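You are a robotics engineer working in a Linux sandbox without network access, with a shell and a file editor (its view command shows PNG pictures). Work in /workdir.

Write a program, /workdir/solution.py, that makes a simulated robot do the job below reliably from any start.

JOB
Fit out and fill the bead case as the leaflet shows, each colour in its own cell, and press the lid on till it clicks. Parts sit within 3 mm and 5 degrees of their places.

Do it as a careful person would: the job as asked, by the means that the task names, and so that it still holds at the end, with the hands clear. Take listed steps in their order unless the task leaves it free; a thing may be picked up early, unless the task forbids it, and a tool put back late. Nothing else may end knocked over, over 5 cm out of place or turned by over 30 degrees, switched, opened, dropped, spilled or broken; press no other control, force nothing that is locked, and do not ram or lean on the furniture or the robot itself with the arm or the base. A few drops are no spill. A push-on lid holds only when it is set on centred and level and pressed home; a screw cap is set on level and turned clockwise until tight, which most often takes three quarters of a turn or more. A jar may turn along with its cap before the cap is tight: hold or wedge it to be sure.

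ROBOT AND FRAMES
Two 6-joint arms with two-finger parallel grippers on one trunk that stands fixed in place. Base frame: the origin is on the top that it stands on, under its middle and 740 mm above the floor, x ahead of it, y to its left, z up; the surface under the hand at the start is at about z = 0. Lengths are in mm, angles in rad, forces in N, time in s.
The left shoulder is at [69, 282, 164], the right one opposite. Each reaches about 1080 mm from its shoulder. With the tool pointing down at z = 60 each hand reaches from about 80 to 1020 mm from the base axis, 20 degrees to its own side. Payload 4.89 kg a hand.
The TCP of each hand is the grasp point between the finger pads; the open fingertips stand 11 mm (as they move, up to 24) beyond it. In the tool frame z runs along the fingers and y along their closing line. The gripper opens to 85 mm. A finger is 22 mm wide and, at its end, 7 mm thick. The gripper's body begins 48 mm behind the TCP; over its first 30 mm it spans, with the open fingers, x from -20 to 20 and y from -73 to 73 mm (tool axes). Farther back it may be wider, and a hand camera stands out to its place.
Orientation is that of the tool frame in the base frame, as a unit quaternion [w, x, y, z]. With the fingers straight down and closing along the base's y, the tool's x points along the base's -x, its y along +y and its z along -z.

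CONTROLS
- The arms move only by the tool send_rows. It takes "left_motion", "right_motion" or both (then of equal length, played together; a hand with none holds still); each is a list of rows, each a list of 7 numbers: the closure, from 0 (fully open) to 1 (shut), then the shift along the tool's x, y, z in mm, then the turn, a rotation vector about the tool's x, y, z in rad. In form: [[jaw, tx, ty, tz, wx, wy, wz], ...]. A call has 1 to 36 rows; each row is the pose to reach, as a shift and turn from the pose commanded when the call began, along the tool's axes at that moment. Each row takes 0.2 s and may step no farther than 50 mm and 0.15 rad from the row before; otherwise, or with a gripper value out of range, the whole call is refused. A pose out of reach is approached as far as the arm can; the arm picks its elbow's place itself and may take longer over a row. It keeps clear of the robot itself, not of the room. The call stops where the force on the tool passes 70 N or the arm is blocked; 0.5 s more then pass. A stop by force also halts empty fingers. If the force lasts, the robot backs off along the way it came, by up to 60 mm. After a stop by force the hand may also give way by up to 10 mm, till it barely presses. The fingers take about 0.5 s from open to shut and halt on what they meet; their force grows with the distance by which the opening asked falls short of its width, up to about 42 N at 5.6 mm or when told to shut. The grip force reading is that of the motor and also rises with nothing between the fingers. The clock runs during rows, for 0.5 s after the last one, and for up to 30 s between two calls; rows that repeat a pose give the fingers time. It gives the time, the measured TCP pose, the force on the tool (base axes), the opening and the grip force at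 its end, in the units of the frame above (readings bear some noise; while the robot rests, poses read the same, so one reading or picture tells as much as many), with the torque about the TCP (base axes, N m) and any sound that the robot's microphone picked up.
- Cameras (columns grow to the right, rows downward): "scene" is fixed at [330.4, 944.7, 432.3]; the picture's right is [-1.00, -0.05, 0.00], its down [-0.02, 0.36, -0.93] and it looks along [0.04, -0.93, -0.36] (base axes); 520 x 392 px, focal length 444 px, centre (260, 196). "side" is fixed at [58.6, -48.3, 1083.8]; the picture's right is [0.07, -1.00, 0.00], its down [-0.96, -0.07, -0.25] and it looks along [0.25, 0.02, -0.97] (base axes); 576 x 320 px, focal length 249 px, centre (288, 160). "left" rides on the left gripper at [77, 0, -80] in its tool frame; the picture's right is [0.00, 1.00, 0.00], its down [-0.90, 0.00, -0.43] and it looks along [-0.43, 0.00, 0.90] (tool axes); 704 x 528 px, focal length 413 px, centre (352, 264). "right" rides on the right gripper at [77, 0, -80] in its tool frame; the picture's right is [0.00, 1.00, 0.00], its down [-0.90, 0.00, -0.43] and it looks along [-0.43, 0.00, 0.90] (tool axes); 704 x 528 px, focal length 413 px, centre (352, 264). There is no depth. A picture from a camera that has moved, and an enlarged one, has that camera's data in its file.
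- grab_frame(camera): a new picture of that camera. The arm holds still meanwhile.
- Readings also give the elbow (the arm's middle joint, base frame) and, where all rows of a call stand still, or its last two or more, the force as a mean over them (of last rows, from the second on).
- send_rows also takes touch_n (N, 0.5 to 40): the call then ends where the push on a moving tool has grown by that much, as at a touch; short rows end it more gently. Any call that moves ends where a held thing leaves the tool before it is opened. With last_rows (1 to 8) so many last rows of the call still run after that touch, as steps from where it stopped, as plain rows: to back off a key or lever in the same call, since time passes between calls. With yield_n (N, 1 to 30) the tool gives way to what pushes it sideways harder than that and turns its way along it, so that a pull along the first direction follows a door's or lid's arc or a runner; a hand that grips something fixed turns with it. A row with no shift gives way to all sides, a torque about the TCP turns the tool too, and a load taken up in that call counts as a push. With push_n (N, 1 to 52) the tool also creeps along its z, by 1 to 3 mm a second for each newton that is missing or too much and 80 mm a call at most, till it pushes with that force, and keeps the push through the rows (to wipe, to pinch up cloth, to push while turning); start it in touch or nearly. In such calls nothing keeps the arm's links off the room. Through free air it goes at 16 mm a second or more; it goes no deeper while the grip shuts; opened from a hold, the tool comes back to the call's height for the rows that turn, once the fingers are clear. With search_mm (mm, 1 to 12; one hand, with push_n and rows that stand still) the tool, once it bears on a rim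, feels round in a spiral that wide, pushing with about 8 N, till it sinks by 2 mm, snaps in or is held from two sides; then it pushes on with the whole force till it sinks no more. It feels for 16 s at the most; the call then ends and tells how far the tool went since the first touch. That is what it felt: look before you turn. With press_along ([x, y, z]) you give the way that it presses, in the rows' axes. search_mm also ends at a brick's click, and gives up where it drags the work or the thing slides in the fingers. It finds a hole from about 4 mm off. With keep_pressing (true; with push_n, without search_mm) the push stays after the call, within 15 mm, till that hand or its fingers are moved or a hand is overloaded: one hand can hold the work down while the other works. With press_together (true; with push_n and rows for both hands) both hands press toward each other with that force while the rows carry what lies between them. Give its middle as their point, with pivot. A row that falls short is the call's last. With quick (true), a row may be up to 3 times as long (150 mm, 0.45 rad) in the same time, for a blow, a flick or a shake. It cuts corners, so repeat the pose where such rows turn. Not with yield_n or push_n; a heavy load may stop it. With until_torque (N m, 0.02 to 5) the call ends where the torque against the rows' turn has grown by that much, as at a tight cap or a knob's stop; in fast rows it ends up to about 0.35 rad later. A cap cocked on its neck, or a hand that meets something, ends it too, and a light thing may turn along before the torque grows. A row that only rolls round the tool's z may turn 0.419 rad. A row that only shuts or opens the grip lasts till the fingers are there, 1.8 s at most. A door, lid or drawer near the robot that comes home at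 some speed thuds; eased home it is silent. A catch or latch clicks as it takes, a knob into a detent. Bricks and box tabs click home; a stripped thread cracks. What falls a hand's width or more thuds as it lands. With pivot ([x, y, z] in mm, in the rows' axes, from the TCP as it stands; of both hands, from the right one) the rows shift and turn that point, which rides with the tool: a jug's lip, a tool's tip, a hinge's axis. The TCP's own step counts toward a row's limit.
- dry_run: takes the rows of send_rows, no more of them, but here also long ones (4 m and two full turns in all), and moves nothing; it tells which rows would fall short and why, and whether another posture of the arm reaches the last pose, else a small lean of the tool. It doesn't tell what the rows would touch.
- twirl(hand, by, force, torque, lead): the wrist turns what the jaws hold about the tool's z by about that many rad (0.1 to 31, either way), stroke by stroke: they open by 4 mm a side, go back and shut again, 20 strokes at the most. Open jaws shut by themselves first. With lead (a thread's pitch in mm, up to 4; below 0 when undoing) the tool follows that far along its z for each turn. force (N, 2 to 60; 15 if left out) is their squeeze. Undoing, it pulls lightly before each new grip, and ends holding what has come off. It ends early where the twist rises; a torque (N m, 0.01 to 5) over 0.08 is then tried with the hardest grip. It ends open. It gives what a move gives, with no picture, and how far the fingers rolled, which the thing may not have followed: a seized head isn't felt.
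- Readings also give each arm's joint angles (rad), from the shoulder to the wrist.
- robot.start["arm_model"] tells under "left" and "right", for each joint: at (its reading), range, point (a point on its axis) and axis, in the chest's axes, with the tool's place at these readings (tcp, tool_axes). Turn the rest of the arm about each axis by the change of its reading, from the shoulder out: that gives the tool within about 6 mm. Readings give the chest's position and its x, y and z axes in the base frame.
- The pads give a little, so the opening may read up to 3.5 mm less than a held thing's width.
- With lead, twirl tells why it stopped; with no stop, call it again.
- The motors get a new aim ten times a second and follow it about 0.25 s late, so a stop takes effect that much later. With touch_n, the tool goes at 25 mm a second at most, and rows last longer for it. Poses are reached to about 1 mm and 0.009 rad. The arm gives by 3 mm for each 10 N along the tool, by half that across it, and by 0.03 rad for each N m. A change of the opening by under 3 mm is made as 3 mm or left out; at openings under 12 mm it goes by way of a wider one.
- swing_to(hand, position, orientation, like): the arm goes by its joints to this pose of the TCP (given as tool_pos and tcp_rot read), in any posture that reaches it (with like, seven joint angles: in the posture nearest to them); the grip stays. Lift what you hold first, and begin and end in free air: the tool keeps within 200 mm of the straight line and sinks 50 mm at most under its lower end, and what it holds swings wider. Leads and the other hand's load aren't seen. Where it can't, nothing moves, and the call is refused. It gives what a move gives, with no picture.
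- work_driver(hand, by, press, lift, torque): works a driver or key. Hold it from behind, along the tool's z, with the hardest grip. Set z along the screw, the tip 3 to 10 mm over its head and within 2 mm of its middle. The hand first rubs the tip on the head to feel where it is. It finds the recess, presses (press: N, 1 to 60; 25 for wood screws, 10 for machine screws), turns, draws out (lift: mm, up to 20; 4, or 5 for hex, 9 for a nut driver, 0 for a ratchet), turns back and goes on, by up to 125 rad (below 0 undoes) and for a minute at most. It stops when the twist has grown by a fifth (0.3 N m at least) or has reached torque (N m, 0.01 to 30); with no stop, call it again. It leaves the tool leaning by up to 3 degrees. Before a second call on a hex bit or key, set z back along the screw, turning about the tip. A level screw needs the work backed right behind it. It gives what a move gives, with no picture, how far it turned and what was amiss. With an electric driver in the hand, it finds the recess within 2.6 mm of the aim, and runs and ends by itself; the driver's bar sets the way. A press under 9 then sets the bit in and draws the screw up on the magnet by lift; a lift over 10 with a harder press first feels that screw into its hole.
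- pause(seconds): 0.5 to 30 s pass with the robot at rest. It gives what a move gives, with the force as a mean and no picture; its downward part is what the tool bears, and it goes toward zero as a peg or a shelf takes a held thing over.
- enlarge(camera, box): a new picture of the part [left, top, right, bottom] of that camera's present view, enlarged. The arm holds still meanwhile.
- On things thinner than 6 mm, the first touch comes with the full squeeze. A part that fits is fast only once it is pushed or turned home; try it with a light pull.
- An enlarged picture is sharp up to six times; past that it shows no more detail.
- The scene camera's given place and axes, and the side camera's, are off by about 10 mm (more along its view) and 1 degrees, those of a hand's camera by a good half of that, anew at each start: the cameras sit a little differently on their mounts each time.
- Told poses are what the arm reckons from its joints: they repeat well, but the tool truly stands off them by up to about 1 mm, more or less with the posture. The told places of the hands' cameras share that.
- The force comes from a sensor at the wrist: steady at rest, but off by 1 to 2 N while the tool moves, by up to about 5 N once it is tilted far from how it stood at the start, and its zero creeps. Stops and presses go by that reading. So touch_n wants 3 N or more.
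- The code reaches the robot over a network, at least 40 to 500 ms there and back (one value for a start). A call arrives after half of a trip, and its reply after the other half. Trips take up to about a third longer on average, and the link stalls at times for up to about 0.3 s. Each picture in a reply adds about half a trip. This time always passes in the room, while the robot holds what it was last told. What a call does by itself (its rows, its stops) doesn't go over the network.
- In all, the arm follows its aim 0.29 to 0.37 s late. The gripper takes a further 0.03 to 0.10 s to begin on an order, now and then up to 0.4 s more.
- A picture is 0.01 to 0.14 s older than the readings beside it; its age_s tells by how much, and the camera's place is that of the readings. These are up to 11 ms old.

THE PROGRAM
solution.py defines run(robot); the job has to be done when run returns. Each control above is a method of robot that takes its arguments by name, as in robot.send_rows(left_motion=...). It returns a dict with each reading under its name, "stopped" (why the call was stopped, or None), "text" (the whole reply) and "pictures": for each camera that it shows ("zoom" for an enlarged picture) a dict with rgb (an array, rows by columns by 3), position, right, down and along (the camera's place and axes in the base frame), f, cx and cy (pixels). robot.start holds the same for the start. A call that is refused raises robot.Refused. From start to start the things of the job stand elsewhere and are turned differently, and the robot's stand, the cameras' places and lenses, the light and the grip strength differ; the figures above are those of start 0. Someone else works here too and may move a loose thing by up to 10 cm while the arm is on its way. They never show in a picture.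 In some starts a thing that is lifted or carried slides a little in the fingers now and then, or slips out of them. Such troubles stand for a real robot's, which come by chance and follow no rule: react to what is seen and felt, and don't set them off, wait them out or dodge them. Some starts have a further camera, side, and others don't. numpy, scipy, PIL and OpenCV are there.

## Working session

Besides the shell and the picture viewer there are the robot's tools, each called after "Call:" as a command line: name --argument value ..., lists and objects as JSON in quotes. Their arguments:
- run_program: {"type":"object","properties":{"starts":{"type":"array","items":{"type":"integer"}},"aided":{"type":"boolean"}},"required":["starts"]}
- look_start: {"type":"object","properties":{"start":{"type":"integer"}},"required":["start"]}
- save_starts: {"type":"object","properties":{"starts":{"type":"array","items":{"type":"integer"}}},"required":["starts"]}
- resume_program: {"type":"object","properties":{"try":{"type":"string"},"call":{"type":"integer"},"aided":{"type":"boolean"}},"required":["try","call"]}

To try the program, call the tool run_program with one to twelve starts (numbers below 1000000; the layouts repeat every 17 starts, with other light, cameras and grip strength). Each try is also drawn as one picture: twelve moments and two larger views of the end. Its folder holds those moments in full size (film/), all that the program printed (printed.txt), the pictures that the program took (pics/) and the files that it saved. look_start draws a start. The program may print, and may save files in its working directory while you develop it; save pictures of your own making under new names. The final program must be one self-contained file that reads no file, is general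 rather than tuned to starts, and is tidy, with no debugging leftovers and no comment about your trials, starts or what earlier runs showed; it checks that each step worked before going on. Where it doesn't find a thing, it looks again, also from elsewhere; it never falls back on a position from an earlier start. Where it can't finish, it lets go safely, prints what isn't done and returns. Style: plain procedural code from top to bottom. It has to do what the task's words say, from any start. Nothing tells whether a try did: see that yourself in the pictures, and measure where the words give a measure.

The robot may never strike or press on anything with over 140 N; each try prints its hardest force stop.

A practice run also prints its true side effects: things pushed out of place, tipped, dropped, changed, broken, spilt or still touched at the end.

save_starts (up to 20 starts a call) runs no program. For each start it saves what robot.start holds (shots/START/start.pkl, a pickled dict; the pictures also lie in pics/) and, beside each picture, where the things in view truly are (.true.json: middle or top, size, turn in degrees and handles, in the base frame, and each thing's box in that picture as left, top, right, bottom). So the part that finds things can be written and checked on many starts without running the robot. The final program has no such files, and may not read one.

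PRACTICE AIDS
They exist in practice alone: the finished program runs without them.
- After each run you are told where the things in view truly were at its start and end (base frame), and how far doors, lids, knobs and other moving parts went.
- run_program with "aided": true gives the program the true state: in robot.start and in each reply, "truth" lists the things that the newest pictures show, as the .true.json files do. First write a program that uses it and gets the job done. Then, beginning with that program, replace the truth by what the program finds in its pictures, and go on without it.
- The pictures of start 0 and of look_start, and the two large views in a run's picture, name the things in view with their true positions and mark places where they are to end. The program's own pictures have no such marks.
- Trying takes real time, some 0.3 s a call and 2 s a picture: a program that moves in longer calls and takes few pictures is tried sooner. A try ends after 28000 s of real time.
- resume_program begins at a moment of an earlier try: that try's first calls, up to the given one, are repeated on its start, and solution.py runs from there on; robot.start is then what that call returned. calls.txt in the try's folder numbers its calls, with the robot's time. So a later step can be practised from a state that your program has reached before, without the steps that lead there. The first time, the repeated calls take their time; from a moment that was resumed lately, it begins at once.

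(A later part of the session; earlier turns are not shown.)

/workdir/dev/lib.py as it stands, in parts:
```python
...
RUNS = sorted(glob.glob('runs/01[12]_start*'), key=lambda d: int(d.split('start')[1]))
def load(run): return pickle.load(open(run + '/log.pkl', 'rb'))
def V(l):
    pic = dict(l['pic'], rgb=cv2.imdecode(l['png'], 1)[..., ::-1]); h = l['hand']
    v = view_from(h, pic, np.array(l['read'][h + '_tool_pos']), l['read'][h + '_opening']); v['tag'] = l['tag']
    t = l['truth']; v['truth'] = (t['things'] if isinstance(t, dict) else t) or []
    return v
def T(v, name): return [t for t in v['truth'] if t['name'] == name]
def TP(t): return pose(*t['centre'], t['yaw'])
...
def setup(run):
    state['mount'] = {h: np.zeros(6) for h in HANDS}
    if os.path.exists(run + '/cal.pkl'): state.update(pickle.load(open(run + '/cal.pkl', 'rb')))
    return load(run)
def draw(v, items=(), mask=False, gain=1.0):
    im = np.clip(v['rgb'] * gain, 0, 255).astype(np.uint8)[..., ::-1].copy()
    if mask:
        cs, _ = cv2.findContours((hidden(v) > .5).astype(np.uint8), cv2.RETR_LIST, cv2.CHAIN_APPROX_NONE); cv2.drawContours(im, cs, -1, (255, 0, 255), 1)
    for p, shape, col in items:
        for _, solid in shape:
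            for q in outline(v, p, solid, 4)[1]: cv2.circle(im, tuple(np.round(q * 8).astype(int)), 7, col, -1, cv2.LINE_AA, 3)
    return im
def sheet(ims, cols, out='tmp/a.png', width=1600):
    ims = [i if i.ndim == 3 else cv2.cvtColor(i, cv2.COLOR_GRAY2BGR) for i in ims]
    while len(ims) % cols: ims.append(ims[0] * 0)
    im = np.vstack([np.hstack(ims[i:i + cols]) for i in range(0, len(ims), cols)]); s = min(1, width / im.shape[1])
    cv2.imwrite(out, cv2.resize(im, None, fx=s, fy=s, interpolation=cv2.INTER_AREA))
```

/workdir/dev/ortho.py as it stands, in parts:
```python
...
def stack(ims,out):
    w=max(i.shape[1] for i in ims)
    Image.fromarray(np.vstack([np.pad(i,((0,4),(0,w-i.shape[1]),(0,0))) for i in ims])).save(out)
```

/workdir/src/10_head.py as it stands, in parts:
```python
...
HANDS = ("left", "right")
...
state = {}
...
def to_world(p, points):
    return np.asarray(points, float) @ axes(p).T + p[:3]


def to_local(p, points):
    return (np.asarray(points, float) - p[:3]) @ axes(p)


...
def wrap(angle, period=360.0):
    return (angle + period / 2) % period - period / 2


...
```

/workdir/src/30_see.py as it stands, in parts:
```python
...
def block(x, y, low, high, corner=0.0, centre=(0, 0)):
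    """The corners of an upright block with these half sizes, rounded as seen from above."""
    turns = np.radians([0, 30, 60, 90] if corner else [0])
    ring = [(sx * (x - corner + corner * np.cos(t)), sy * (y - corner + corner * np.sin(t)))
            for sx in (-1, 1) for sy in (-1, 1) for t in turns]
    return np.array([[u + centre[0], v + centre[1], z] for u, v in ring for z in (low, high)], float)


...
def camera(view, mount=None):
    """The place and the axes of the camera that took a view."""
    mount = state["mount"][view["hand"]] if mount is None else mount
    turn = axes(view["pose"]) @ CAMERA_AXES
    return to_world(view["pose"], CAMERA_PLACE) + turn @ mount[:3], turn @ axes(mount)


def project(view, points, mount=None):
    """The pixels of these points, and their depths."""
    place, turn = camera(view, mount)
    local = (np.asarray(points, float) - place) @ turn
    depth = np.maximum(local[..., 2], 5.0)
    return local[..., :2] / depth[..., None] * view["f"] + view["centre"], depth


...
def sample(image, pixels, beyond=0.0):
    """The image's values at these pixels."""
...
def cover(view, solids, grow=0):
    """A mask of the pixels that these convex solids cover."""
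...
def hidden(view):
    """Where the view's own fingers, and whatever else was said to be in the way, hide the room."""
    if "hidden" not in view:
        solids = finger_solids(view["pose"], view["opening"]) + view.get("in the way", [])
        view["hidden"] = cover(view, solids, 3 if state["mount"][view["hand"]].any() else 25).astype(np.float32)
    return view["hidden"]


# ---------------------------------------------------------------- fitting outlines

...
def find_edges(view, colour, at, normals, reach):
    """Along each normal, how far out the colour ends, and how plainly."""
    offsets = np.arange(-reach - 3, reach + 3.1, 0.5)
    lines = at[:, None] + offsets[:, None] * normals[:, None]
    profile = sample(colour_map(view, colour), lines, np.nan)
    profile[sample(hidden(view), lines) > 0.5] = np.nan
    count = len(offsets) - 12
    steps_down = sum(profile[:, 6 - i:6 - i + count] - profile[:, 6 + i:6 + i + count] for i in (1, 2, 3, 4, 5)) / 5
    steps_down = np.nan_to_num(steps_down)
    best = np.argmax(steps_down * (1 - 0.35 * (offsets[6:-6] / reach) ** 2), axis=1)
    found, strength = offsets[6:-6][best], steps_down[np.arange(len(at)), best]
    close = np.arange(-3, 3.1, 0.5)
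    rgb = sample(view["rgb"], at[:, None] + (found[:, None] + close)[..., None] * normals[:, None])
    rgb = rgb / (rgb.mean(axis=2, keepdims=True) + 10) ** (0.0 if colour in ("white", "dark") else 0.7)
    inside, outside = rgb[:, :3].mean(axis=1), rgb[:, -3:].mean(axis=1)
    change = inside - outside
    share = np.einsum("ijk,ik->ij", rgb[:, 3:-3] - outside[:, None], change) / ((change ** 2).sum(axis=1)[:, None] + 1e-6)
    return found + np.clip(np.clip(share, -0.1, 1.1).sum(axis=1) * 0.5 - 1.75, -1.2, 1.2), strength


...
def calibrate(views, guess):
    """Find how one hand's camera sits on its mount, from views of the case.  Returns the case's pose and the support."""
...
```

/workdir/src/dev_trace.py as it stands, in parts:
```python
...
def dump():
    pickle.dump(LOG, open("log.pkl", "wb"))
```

```bash
cd /workdir && cat > tmp/t2.py <<'E'
exec(open('/workdir/dev/lib.py').read())
CASE_SHAPE=[("case",block(93,71,-24.5,25.5,3))]
def colour_map(v,c):
    if c not in v:
        im=cv2.GaussianBlur(v['rgb'],(0,0),0.7); v[c]=np.clip(((im[...,2]-im[...,0])/(im[...,2]+im[...,0]+20)+0.1)/0.3,0,1)
    return v[c]
rng=np.random.default_rng(0)
COL='red orange yellow green teal blue purple pink'.split()
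S=[]
def boxof(t): return to_world(TP(t),block(t['size'][0]/2,t['size'][1]/2,-t['size'][2]/2,t['size'][2]/2))
for run in RUNS:
    L=setup(run); state['mount']={h:np.zeros(6) for h in HANDS}
    for h in HANDS:
        vs=[V(l) for l in L if l['tag'] in('cal','survey') and l['hand']==h]
        c=TP(T(vs[5],'bead case')[0]); p,s=calibrate(vs[5:],c); p,s=calibrate(vs,p)
    pickle.dump({'mount':state['mount']},open(run+'/cal.pkl','wb'))
    for i,l in enumerate(L):
        if l['tag'].split()[0] not in ('survey','cal','hover','filled','placed','near','set'): continue
        v=V(l); th=v['truth']; pots=T(v,'bead pot')
        if len(pots)<8: continue
        cam=camera(v)[0]
        def add(name,P,own=None):
            others=[boxof(t) for t in th if t is not own and not (own and t['name']=='bead case' and own['centre'][2]>22) and (own is None or t['foot_top_z'][1]>own['foot_top_z'][1]+3)]
            if name=='table': others.append(to_world(TP(T(v,'short divider')[0]),block(70,170,-19,0)))
            m=np.maximum(cover(v,others,4),hidden(v)).astype(np.float32); uv,d=project(v,P)
            ok=(sample(m,uv,1)<.1)&(d>30)
            if ok.sum(): S.append((run,v['hand'],i,name,sample(v['rgb'],uv[ok])))
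        add('table',np.c_[rng.uniform(170,460,1500),rng.uniform(-300,300,1500),np.zeros(1500)])
        u=lambda a,b,n=30: rng.uniform(a,b,n)
        for t,cn in zip(pots,COL):
            if t['tilt']<3: add(cn,to_world(TP(t),np.c_[u(-9,9),u(-9,9),u(21,21)]),t)
        for t in th:
            if t['tilt']>2: continue
            p=TP(t); sgn=np.sign(to_local(p,cam)[1]); side=abs(to_local(p,cam)[1])/to_local(p,cam)[2]
            if 'divider' in t['name'] and side>.3 and t['centre'][1]>135: add(t['name'][:5]+' face',to_world(p,np.c_[u(8,38),u(1.5,1.5)*sgn,u(4,9)]),t)
            if t['name']=='clip box': add('clip cap',to_world(p,np.c_[u(73,80)*rng.choice([-1,1],30),u(-6,6),u(20,20)]),t); add('clip body',to_world(p,np.c_[u(-60,60),u(-6,6),u(20,20)]),t)
            if t['name']=='case lid': add('handle',to_world(p,np.c_[u(-38,38),u(-3,3),u(19,19)]),t); add('lid',to_world(p,np.c_[u(-85,85),u(35,65)*rng.choice([-1,1],30),u(-8,-8)]),t)
            if t['name']=='bead case' and l['tag'] in('survey','cal'): add('case',to_world(p,np.c_[u(-85,85),u(-65,65),u(26,26)]),t)
pickle.dump(S,open('tmp/samples.pkl','wb'))
for run in RUNS:
    for h in HANDS:
        a=np.array([np.median(s[4],0) for s in S if s[0]==run and s[1]==h and s[3]=='table' and len(s[4])>30])
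        u=np.log(a[:,0]/a[:,1]); w=np.log(a[:,2]/a[:,1])
        print(run[-7:],h[0],len(a),'G %.0f (%.0f-%.0f) u %.2f±%.3f v %.2f±%.3f'%(np.median(a[:,1]),a[:,1].min(),a[:,1].max(),u.mean(),u.std(),w.mean(),w.std()),end=' | ' if h=='left' else '\n')
E
python3 tmp/t2.py
```

```text
_start0 l 52 G 139 (89-161) u 0.18±0.015 v -0.32±0.022 | _start0 r 22 G 156 (127-178) u 0.15±0.011 v -0.30±0.028
_start1 l 46 G 149 (109-173) u 0.21±0.017 v -0.31±0.028 | _start1 r 33 G 160 (95-178) u 0.21±0.018 v -0.30±0.030
_start2 l 52 G 153 (96-191) u 0.18±0.016 v -0.28±0.030 | _start2 r 29 G 149 (106-184) u 0.10±0.016 v -0.25±0.032
_start3 l 42 G 147 (88-174) u 0.11±0.013 v -0.27±0.022 | _start3 r 37 G 128 (90-147) u 0.11±0.012 v -0.27±0.012
_start4 l 45 G 145 (104-164) u 0.13±0.016 v -0.30±0.027 | _start4 r 32 G 141 (113-154) u 0.13±0.017 v -0.31±0.038
_start5 l 54 G 152 (89-187) u 0.16±0.013 v -0.35±0.026 | _start5 r 31 G 156 (123-186) u 0.04±0.011 v -0.26±0.021
_start6 l 44 G 134 (94-151) u 0.13±0.014 v -0.28±0.020 | _start6 r 36 G 133 (101-152) u 0.16±0.014 v -0.31±0.023
_start7 l 49 G 151 (108-170) u 0.15±0.019 v -0.26±0.019 | _start7 r 27 G 136 (95-157) u 0.12±0.013 v -0.25±0.022
_start8 l 54 G 168 (112-200) u 0.16±0.017 v -0.29±0.028 | _start8 r 25 G 157 (140-179) u 0.11±0.005 v -0.27±0.019
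_start9 l 47 G 147 (95-176) u 0.12±0.020 v -0.28±0.031 | _start9 r 35 G 157 (114-191) u 0.17±0.023 v -0.34±0.047
start10 l 50 G 149 (105-169) u 0.10±0.029 v -0.27±0.036 | start10 r 31 G 125 (107-171) u 0.08±0.012 v -0.25±0.028
start11 l 49 G 153 (109-173) u 0.15±0.019 v -0.28±0.029 | start11 r 36 G 149 (115-170) u 0.14±0.015 v -0.29±0.031
start12 l 43 G 181 (119-217) u 0.08±0.016 v -0.18±0.022 | start12 r 36 G 216 (154-252) u 0.10±0.026 v -0.20±0.043
start13 l 46 G 171 (135-201) u 0.11±0.011 v -0.24±0.018 | start13 r 33 G 179 (119-204) u 0.12±0.014 v -0.24±0.022
```

```bash
cd /workdir && cat > tmp/t3.py <<'E'
import pickle,numpy as np,cv2
S=pickle.load(open('/workdir/tmp/samples.pkl','rb'))
ref={}
for s in S:
    if s[3]=='table' and s[2]<24: ref.setdefault(s[:2],[]).append(s[4])
ref={k:np.median(np.vstack(v),0) for k,v in ref.items()}
D={}
for s in S:
    rgb=s[4]/ref[s[:2]]*np.array([172,150,113.])*np.array([150/172,1,150/113])**0.0
    D.setdefault(s[3],[]).append(s[4]/ref[s[:2]])
w=np.median(np.vstack(D['clip cap']),0); print('white/table',w, w/w[1])
im=np.full((800,800,3),255,np.uint8)
for k,v in D.items():
    a=np.vstack(v)/(w/w[1])  # neutral = grey, table G = 1
    mx=a.max(1); mn=a.min(1); hsv=cv2.cvtColor(a[None].astype(np.float32),cv2.COLOR_RGB2HSV)[0]
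    h0=np.degrees(np.angle(np.exp(1j*np.radians(hsv[:,0])).mean()))%360; dh=(hsv[:,0]-h0+180)%360-180
    q=lambda x,f='%.2f':' '.join(f%y for y in np.percentile(x,[0.5,5,50,95,99.5]))
    print('%-11s %6d H %s | S %s | V %s | warm %s'%(k,len(a),q(dh+h0,'%4.0f'),q(hsv[:,1]),q(hsv[:,2]),q((a[:,0]-a[:,2])/(a[:,0]+a[:,2]+.1),'%5.2f')))
E
python3 tmp/t3.py
```

```text
white/table [1.2607976 1.3997178 1.7034547] [0.9007513 1.        1.2169987]
table       253773 H   31   34   37   39   44 | S 0.19 0.21 0.27 0.35 0.52 | V 0.46 0.72 1.09 1.27 1.36 | warm  0.10  0.11  0.15  0.20  0.32
red          11141 H  354  357  359  361  363 | S 0.36 0.54 0.75 0.81 0.85 | V 0.42 0.71 1.19 1.40 1.49 | warm  0.19  0.33  0.54  0.61  0.65
purple       10555 H  263  267  272  277  285 | S 0.27 0.34 0.58 0.63 0.65 | V 0.28 0.59 0.98 1.24 1.42 | warm -0.18 -0.17 -0.14 -0.09 -0.06
handle        4841 H  192  199  201  204  206 | S 0.29 0.45 0.58 0.62 0.65 | V 0.16 0.50 0.94 1.14 1.23 | warm -0.43 -0.41 -0.38 -0.27 -0.13
lid           5807 H -143  -38   34   40  208 | S 0.01 0.03 0.16 0.18 0.33 | V 0.67 0.84 1.00 1.17 1.59 | warm -0.07 -0.00  0.08  0.10  0.18
orange       13546 H   21   25   28   31   42 | S 0.41 0.59 0.80 0.86 0.88 | V 0.48 0.88 1.32 1.55 1.64 | warm  0.24  0.40  0.63  0.70  0.74
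case          7499 H  193  199  202  205  207 | S 0.25 0.32 0.50 0.69 0.84 | V 0.23 0.40 0.94 1.29 1.42 | warm -0.56 -0.45 -0.31 -0.18 -0.14
clip cap      8250 H  148  195  311  412  473 | S 0.00 0.00 0.02 0.07 0.10 | V 0.88 1.02 1.41 1.59 1.67 | warm -0.05 -0.02  0.00  0.03  0.04
clip body     8837 H -147 -119   29   38   85 | S 0.00 0.01 0.06 0.15 0.16 | V 0.68 0.77 1.02 1.34 1.61 | warm -0.04 -0.01  0.03  0.07  0.08
yellow       10536 H   43   45   48   50   59 | S 0.36 0.57 0.80 0.88 0.92 | V 0.44 0.76 1.27 1.52 1.61 | warm  0.21  0.38  0.63  0.73  0.78
green         9206 H  112  117  126  129  133 | S 0.30 0.41 0.58 0.65 0.68 | V 0.29 0.47 0.92 1.16 1.26 | warm -0.10 -0.09 -0.05  0.02  0.07
blue         10168 H  224  226  227  229  231 | S 0.40 0.48 0.70 0.76 0.78 | V 0.33 0.62 1.12 1.39 1.48 | warm -0.59 -0.57 -0.50 -0.30 -0.24
pink          6397 H  308  315  328  339  344 | S 0.23 0.27 0.42 0.46 0.48 | V 0.41 0.57 1.20 1.48 1.56 | warm  0.02  0.03  0.10  0.16  0.18
long  face    3236 H   16   22   29   34   39 | S 0.07 0.10 0.15 0.23 0.31 | V 0.50 0.58 0.72 0.89 0.95 | warm  0.03  0.05  0.07  0.12  0.17
short face    8667 H    7   19   30   35   39 | S 0.16 0.21 0.43 0.54 0.60 | V 0.16 0.19 0.28 0.40 0.51 | warm  0.07  0.09  0.22  0.30  0.32
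teal          9651 H  170  176  181  183  186 | S 0.39 0.49 0.70 0.82 0.86 | V 0.30 0.56 0.98 1.22 1.31 | warm -0.68 -0.64 -0.49 -0.30 -0.23
```

```bash
cd /workdir && python3 - <<'E'
s=open('src/30_see.py').read()
a=s.index('# ---------------------------------------------------------------- fitting outlines')
s=s[:a]+'''# ---------------------------------------------------------------- colours

TABLE_TINT = np.array([1.11, 1.0, 0.82], np.float32)
# For each cap its hue, how far the hue may be off, and the saturation at which the colour begins.
CAPS = {"red": (359, 11, 0.36), "orange": (27, 12, 0.52), "yellow": (49, 9, 0.42), "green": (124, 25, 0.28),
        "teal": (177, 14, 0.33), "blue": (228, 14, 0.33), "purple": (273, 22, 0.24), "pink": (327, 22, 0.2)}


def ramp(values, zero, one):
    return np.clip((values - zero) / (one - zero), 0, 1)


def balance(views):
    """Take one hand's colour balance and brightness from the bare wood in its views."""
    places = np.stack(np.meshgrid(np.arange(170, 460, 6), np.arange(-330, 330, 6), 0), axis=-1).reshape(-1, 3)
    colours = []
    for view in views:
        pixels = project(view, places)[0]
        colours.append(sample(view["rgb"], pixels[sample(hidden(view), pixels, 1.0) < 0.1]))
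    colours = np.vstack(colours)
    warmth = (colours[:, 0] - colours[:, 2]) / (colours[:, 0] + colours[:, 2] + 1)
    wood = colours[np.abs(warmth - np.median(warmth)) < 0.04]
    state["gain"][views[0]["hand"]] = TABLE_TINT / np.median(wood, axis=0)


def colour_map(view, colour):
    """For each pixel, from 0 to 1, how well it shows this colour."""
    if "hsv" not in view:
        rgb = cv2.GaussianBlur(view["rgb"], (0, 0), 0.6) * state["gain"][view["hand"]]
        view["hsv"] = cv2.split(cv2.cvtColor(rgb.astype(np.float32), cv2.COLOR_RGB2HSV))
        view["warmth"] = (rgb[..., 0] - rgb[..., 2]) / (rgb[..., 0] + rgb[..., 2] + 0.1)
    if colour not in view:
        (hue, saturation, value), warmth = view["hsv"], view["warmth"]
        if colour in CAPS:
            middle, spread, pale = CAPS[colour]
            likeness = ramp(np.abs(wrap(hue - middle)), spread + 2, spread - 3) * ramp(saturation, pale - 0.05, pale + 0.08)
            likeness *= ramp(value, 0.12, 0.22)
        elif colour == "case":
            likeness = ramp(warmth, 0.05, -0.16)
        elif colour == "veiled case":
            likeness = ramp(warmth, 0.06, -0.04)
        elif colour == "handle":
            likeness = ramp(warmth, -0.06, -0.26) * ramp(np.abs(hue - 196), 26, 16)
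        elif colour == "white":
            likeness = ramp(saturation, 0.25, 0.1) * ramp(value, 0.4, 0.62)
        elif colour == "bright":
            likeness = ramp(saturation, 0.22, 0.1) * ramp(value, 0.7, 1.35)
        else:
            likeness = ramp(value, 0.75, 0.4) * ramp(warmth, -0.22, -0.08)
        view[colour] = likeness.astype(np.float32)
    return view[colour]


'''+s[a:]
s=s.replace('''(0.0 if colour in ("white", "dark") else 0.7)''','''(0.0 if colour in ("white", "bright", "dark") else 0.7)''')
open('src/30_see.py','w').write(s)
open('src/25_parts.py','w').write('')
E
cat >> dev/lib.py <<'E'
def setup(run):
    L = load(run); state['mount'] = {h: np.zeros(6) for h in HANDS}; state['gain'] = {}
    for h in HANDS: balance([V(l) for l in L if l['tag'] == 'survey' and l['hand'] == h])
    if os.path.exists(run + '/cal.pkl'): state.update(pickle.load(open(run + '/cal.pkl', 'rb')))
    return L
def pick(L, tag, k=0): return V([l for l in L if l['tag'].startswith(tag)][k])
def gray(m): return (np.clip(m, 0, 1) * 255).astype(np.uint8)
E
cat > tmp/t2.py <<'E'
exec(open('/workdir/dev/lib.py').read())
ims=[]
L=setup(RUNS[2])
for v in (pick(L,'survey',5),pick(L,'hover short'),pick(L,'set short',1),pick(L,'set clip')):
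    ims+=[draw(v,mask=True),gray(colour_map(v,'white')),gray(colour_map(v,'dark')),gray(colour_map(v,'case'))]
sheet(ims,4)
E
python3 tmp/t2.py
```

```text
(no output)
```

View /workdir/tmp/a.png

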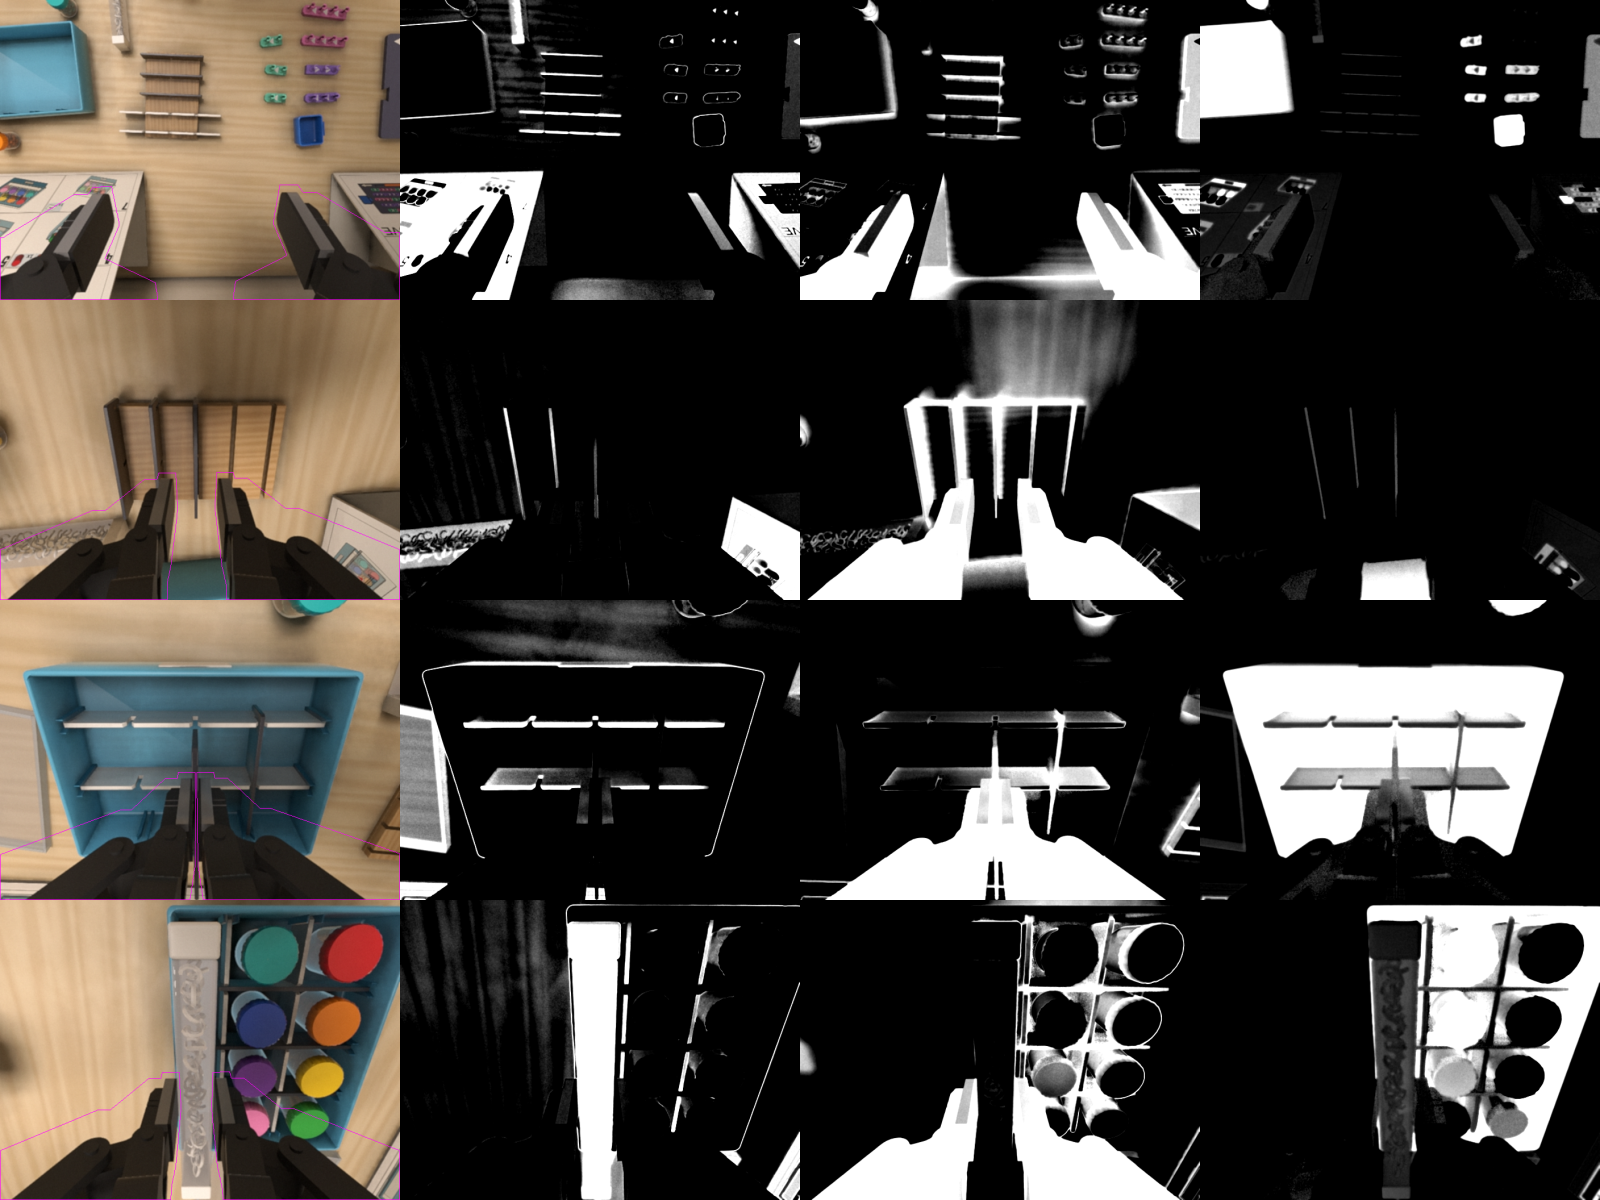

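```bash
cd /workdir; ls; ls src dev runs; cat src/10_head.py src/20_arm.py
```

```text
dev
mont.py
pics
runs
shots
solution.py
src
start0
tmp
dev:
ba.py
base.py
events.py
fitcol.py
lib.py
ortho.py
show.py

runs:
002_start0
003_start0
003_start10
003_start3
004_start0
004_start3
005_start0
006_start0
007_start0
008_start0
009_start0
009_start5
010_start5
011_start1
011_start5
012_start0
012_start10
012_start11
012_start12
012_start13
012_start2
012_start3
012_start4
012_start6
012_start7
012_start8
012_start9
013_start0
013_start3
013_start9

src:
10_head.py
20_arm.py
25_parts.py
30_see.py
aided_main.py
dev_trace.py
test_drop.py
"""Fit out and fill the bead case as its leaflet shows, then press the lid on.

Lengths are in mm.  A hand's pose is [x, y, z, yaw, pitch, roll] with the angles in degrees;
at zero angles the fingers point down and close along y.  A thing's pose has the same form.
The case's own x runs along it to the right and its y from the label to the ribbed back wall.
"""
import cv2
import numpy as np
from scipy.ndimage import map_coordinates
from scipy.optimize import least_squares, linear_sum_assignment
from scipy.spatial.transform import Rotation

HANDS = ("left", "right")
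SIDE = {"left": 1, "right": -1}
OTHER = {"left": "right", "right": "left"}
DOWN = np.diag([-1.0, 1.0, -1.0])
UP = np.array([0.0, 0.0, 1.0, 0.0, 0.0, 0.0])

state = {}


# ---------------------------------------------------------------- geometry

def pose(x, y, z, yaw=0.0, pitch=0.0, roll=0.0):
    return np.array([x, y, z, yaw, pitch, roll], float)


def axes(p):
    a, b, c = np.radians(p[3:6])
    ca, sa, cb, sb, cc, sc = np.cos(a), np.sin(a), np.cos(b), np.sin(b), np.cos(c), np.sin(c)
    return np.array([[ca * cb, ca * sb * sc - sa * cc, ca * sb * cc + sa * sc],
                     [sa * cb, sa * sb * sc + ca * cc, sa * sb * cc - ca * sc],
                     [-sb, cb * sc, cb * cc]])


def pose_of(position, matrix):
    pitch = np.arctan2(-matrix[2, 0], np.hypot(matrix[0, 0], matrix[1, 0]))
    angles = [np.arctan2(matrix[1, 0], matrix[0, 0]), pitch, np.arctan2(matrix[2, 1], matrix[2, 2])]
    return np.r_[position, np.degrees(angles)]


def to_world(p, points):
    return np.asarray(points, float) @ axes(p).T + p[:3]


def to_local(p, points):
    return (np.asarray(points, float) - p[:3]) @ axes(p)


def compose(a, b):
    return pose_of(to_world(a, b[:3]), axes(a) @ axes(b))


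def inverse(p):
    return pose_of(-p[:3] @ axes(p), axes(p).T)


def wrap(angle, period=360.0):
    return (angle + period / 2) % period - period / 2


def apart(a, b):
    return float(np.hypot(a[0] - b[0], a[1] - b[1]))


def backed_off(p, distance):
    return np.r_[to_world(p, [0, 0, distance]), p[3:]]


def tip_reach(opening):
    """How far the fingertips stand beyond the TCP at this opening."""
    return np.interp(opening, [0, 17, 34, 47, 59, 72, 85], [23.8, 24.0, 23.1, 21.5, 19.0, 15.5, 11.0])


# ---------------------------------------------------------------- reach

# Spheres that enclose a hand, in the axes of its pose: x, y, z, radius.
HAND_SPHERES = np.array([[0, 44, 0, 17], [0, -44, 0, 17], [0, 54, 45, 25], [0, -54, 45, 25], [0, 0, 90, 53],
                         [0, 0, 130, 53], [0, 0, 180, 42], [0, 0, 242, 53], [-82, 0, 102, 22]], float)
LEAFLET_FOOT, LEAFLET_TOP = 530.0, 250.0
MAST = [([33, 0, 0], [-2, 0, 78], 33), ([4, 0, 100], [-104, 0, 500], 15)]


def arm_posture(hand, p):
    """Inverse kinematics of the elbow-up arm: its joint angles and joint places, or None."""
    side, turn = SIDE[hand], axes(p)
    base = np.array([60.0, 420.0 * side, 164.0])
    wrist = p[:3] + 242 * turn[:, 2]
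    span = apart(wrist, base)
    if span < 140:
        return None
    heading = np.arctan2(wrist[1] - base[1], wrist[0] - base[0]) + side * np.arcsin(134 / span)
    ahead = np.array([np.cos(heading), np.sin(heading), 0])
    across = np.array([-ahead[1], ahead[0], 0])
    link = np.cross(across, turn[:, 2])
    bend = np.linalg.norm(link)
    if bend < 0.3:
        return None
    link /= bend
    middle = wrist - 100 * link
    inner = middle + 127 * side * across
    out, rise = (inner - base) @ ahead, inner[2] - base[2]
    cos_elbow = (out ** 2 + rise ** 2 - 425 ** 2 - 392 ** 2) / (2 * 425 * 392)
    if abs(cos_elbow) > 0.98:
        return None
    elbow = np.arccos(cos_elbow)
    shoulder = np.arctan2(out, rise) - np.arctan2(392 * np.sin(elbow), 425 + 392 * cos_elbow)
    nod = shoulder + elbow + np.arctan2(link[2], link @ ahead)
    spin = np.arctan2(np.cross(link, turn[:, 0]) @ turn[:, 2], link @ turn[:, 0])
    if elbow > 2.84 or shoulder < -1.6 or not -1.1 < nod < 4.7 or abs(spin) > 3.0:
        return None
    inward = -side * across
    upper = 425 * (np.sin(shoulder) * ahead + [0, 0, np.cos(shoulder)])
    links = [(base * [1, 1, 0], base + [0, 0, 8], 95), (base, base + 139 * inward, 85),
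             (base + 138 * inward, base + 138 * inward + upper, 55)]
    return {"yaw": np.degrees(heading + spin), "wrist": [middle, inner], "links": links}


def distance_to_segment(points, a, b):
    a, b = np.asarray(a, float), np.asarray(b, float)
    share = np.clip((points - a) @ (b - a) / max((b - a) @ (b - a), 1e-9), 0, 1)
    return np.linalg.norm(points - a - share[:, None] * (b - a), axis=1)


def clearance(hand, p):
    """The least gap between the hand and the robot's own body, with the other arm where it stands."""
    arm = arm_posture(hand, p)
    if arm is None:
        return -100.0
    other = arm_posture(OTHER[hand], parked(OTHER[hand]))
    points = np.vstack([to_world(p, HAND_SPHERES[:, :3]), arm["wrist"]])
    radii = np.r_[HAND_SPHERES[:, 3], 53, 53]
    links = arm["links"] + other["links"] + MAST
    return float(min((distance_to_segment(points, a, b) - radius - radii).min() for a, b, radius in links))


def room(p):
    """The least gap between the hand and the leaflets, which lean back along the table's far side."""
    points = to_world(p, HAND_SPHERES[:, :3])
    slope = (LEAFLET_FOOT - points[:, 0]) * 0.8 + points[:, 2] * 0.6
    return float((np.maximum(slope, points[:, 2] - LEAFLET_TOP) - HAND_SPHERES[:, 3]).min())


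def parked(hand):
    return pose(400, 480 * SIDE[hand], 340)


def unwound(hand, p):
    """The same pose with the yaw counted the way the wrist has to turn to it."""
    arm = arm_posture(hand, p)
    p = np.array(p, float)
    if arm is not None:
        p[3] = arm["yaw"] + wrap(p[3] - arm["yaw"])
    return p


def steps(start, poses, stride=40.0):
    """Poses along the way, close enough together to be rows."""
    out = []
    for goal in poses:
        change = goal - start
        count = int(max(np.linalg.norm(change[:3]) / stride, np.abs(change[3:]).sum() / 7.5)) + 1
        out += [start + change * (i + 1) / count for i in range(count)]
        start = goal
    return out


def routes(hand, start, goal):
    """Ways to the goal that go no lower than their lower end, the plainest of the clear ones first."""
    level = max(start[2], goal[2])
    ways = [[goal]]
    for x, y, z in ((330, 150, level), (330, 150, level + 70), (400, 250, level + 40), (280, 30, level + 40),
                    (380, 100, max(level, 260))):
        at = [x, y * SIDE[hand], z]
        leave, arrive = np.r_[at, start[3:]], np.r_[at, goal[3:]]
        ways += [[(leave + arrive) / 2, goal], [leave, arrive, goal],
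                 [leave, leave * [1, 1, 1, 1, 0, 0], arrive * [1, 1, 1, 1, 0, 0], arrive, goal]]
    enough = min(15.0, clearance(hand, start) - 4, clearance(hand, goal) - 4)
    spare = min(20.0, room(start) - 4, room(goal) - 4)
    rest = []
    for way in ways:
        path = steps(start, way)
        lack = max(enough - min(clearance(hand, p) for p in path), spare - min(room(p) for p in path))
        if lack <= 0:
            yield way
        else:
            rest.append((lack, way))
    for lack, way in sorted(rest, key=lambda entry: entry[0])[:3]:
        if lack < 20:
            yield way


# ---------------------------------------------------------------- motion

def measured(hand):
    reply = state["reply"]
    w, x, y, z = reply[hand + "_tcp_rot"]
    return pose_of(reply[hand + "_tool_pos"], Rotation.from_quat([x, y, z, w]).as_matrix() @ DOWN)


def opening(hand):
    return state["reply"][hand + "_opening"]


def rows_for(hand, poses):
    """Rows that take the hand from the pose now commanded through these poses."""
    origin = state["commanded"][hand]
    tool = axes(origin) @ DOWN
    closure = float(np.clip(1 - state["jaw"][hand] / 85, 0, 1))
    return [[closure, *((p[:3] - origin[:3]) @ tool),
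             *Rotation.from_matrix(tool.T @ axes(p) @ DOWN).as_rotvec()] for p in poses]


def batches(start, poses):
    """Split a row of poses into calls that are short enough and turn by less than half a turn."""
    batch = []
    for p in poses:
        if len(batch) == 36 or (batch and np.abs(p[3:] - start[3:]).sum() > 160):
            yield batch
            start, batch = batch[-1], []
        batch.append(p)
    yield batch


def resync(hand):
    """Take the pose where the hand stands as the commanded one."""
    now = measured(hand)
    now[3] = state["at"][hand][3] + wrap(now[3] - state["at"][hand][3])
    state["commanded"][hand] = now
    state["at"][hand] = unwound(hand, now)


def move(hand, poses, stride=40.0, rest=0, **options):
    """Go straight through the poses.  Returns why the hand stopped early, or None."""
    path = steps(state["at"][hand], poses, stride)
    for batch in batches(state["at"][hand], path + path[-1:] * rest):
        reply = state["robot"].send_rows(**{hand + "_motion": rows_for(hand, batch)}, **options)
        state["reply"] = reply
        trace("move", hand, batch[-1], reply)
        now = measured(hand)
        if reply["stopped"]:
            fine = steps(state["at"][hand], batch, 0.5)
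            misses = [np.linalg.norm(p[:3] - now[:3]) + np.abs(wrap(p[3:] - now[3:])).sum() * 0.2 for p in fine]
            state["at"][hand] = state["commanded"][hand] = fine[int(np.argmin(misses))]
            if min(misses) > 3:
                resync(hand)
            return reply["stopped"]
        state["at"][hand] = state["commanded"][hand] = batch[-1]
        if "out of reach" in reply["text"]:
            resync(hand)
            return "out of reach"
    return None


def settle(hand, goal):
    """Go to a pose in free air and take out what the arm falls short of it."""
    stop = move(hand, [goal], rest=1)
    for _ in range(2):
        error = compose(inverse(goal), measured(hand))
        if stop or (np.abs(error[:3]).max() < 0.55 and np.abs(error[3:]).max() < 0.35):
            break
        state["commanded"][hand] = measured(hand)
        stop = move(hand, [goal], rest=1)
    return stop


def in_reach(hand, poses):
    """Ask the robot whether it could go through these poses."""
    path = steps(state["at"][hand], poses, 60.0)
    picks = np.unique(np.linspace(0, len(path) - 1, min(len(path), 36)).round().astype(int))
    try:
        reply = state["robot"].dry_run(**{hand + "_motion": rows_for(hand, [path[i] for i in picks])})
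    except state["robot"].Refused as refusal:
        note("DRY refused", refusal)
        return False
    if "short" in reply["text"]:
        note("DRY", poses[-1], reply["text"][:200])
    return "short" not in reply["text"]


def travel(hand, goal, stride=40.0):
    """Go through free air to a pose above the things on the table.  Returns why not, or None."""
    goal = unwound(hand, goal)
    for way in routes(hand, state["at"][hand], goal):
        if in_reach(hand, way):
            return move(hand, way, stride, rest=1)
    return "no way"


def grip(hand, width):
    state["jaw"][hand] = width
    return move(hand, [state["at"][hand]], rest=2)


def park(hand):
    if np.abs(state["at"][hand] - parked(hand)).max() > 5:
        rise = 200 - state["at"][hand][2]
        if rise > 0 and clearance(hand, state["at"][hand] + UP * rise) > 10:
            move(hand, [state["at"][hand] + UP * rise])
        travel(hand, parked(hand))
```

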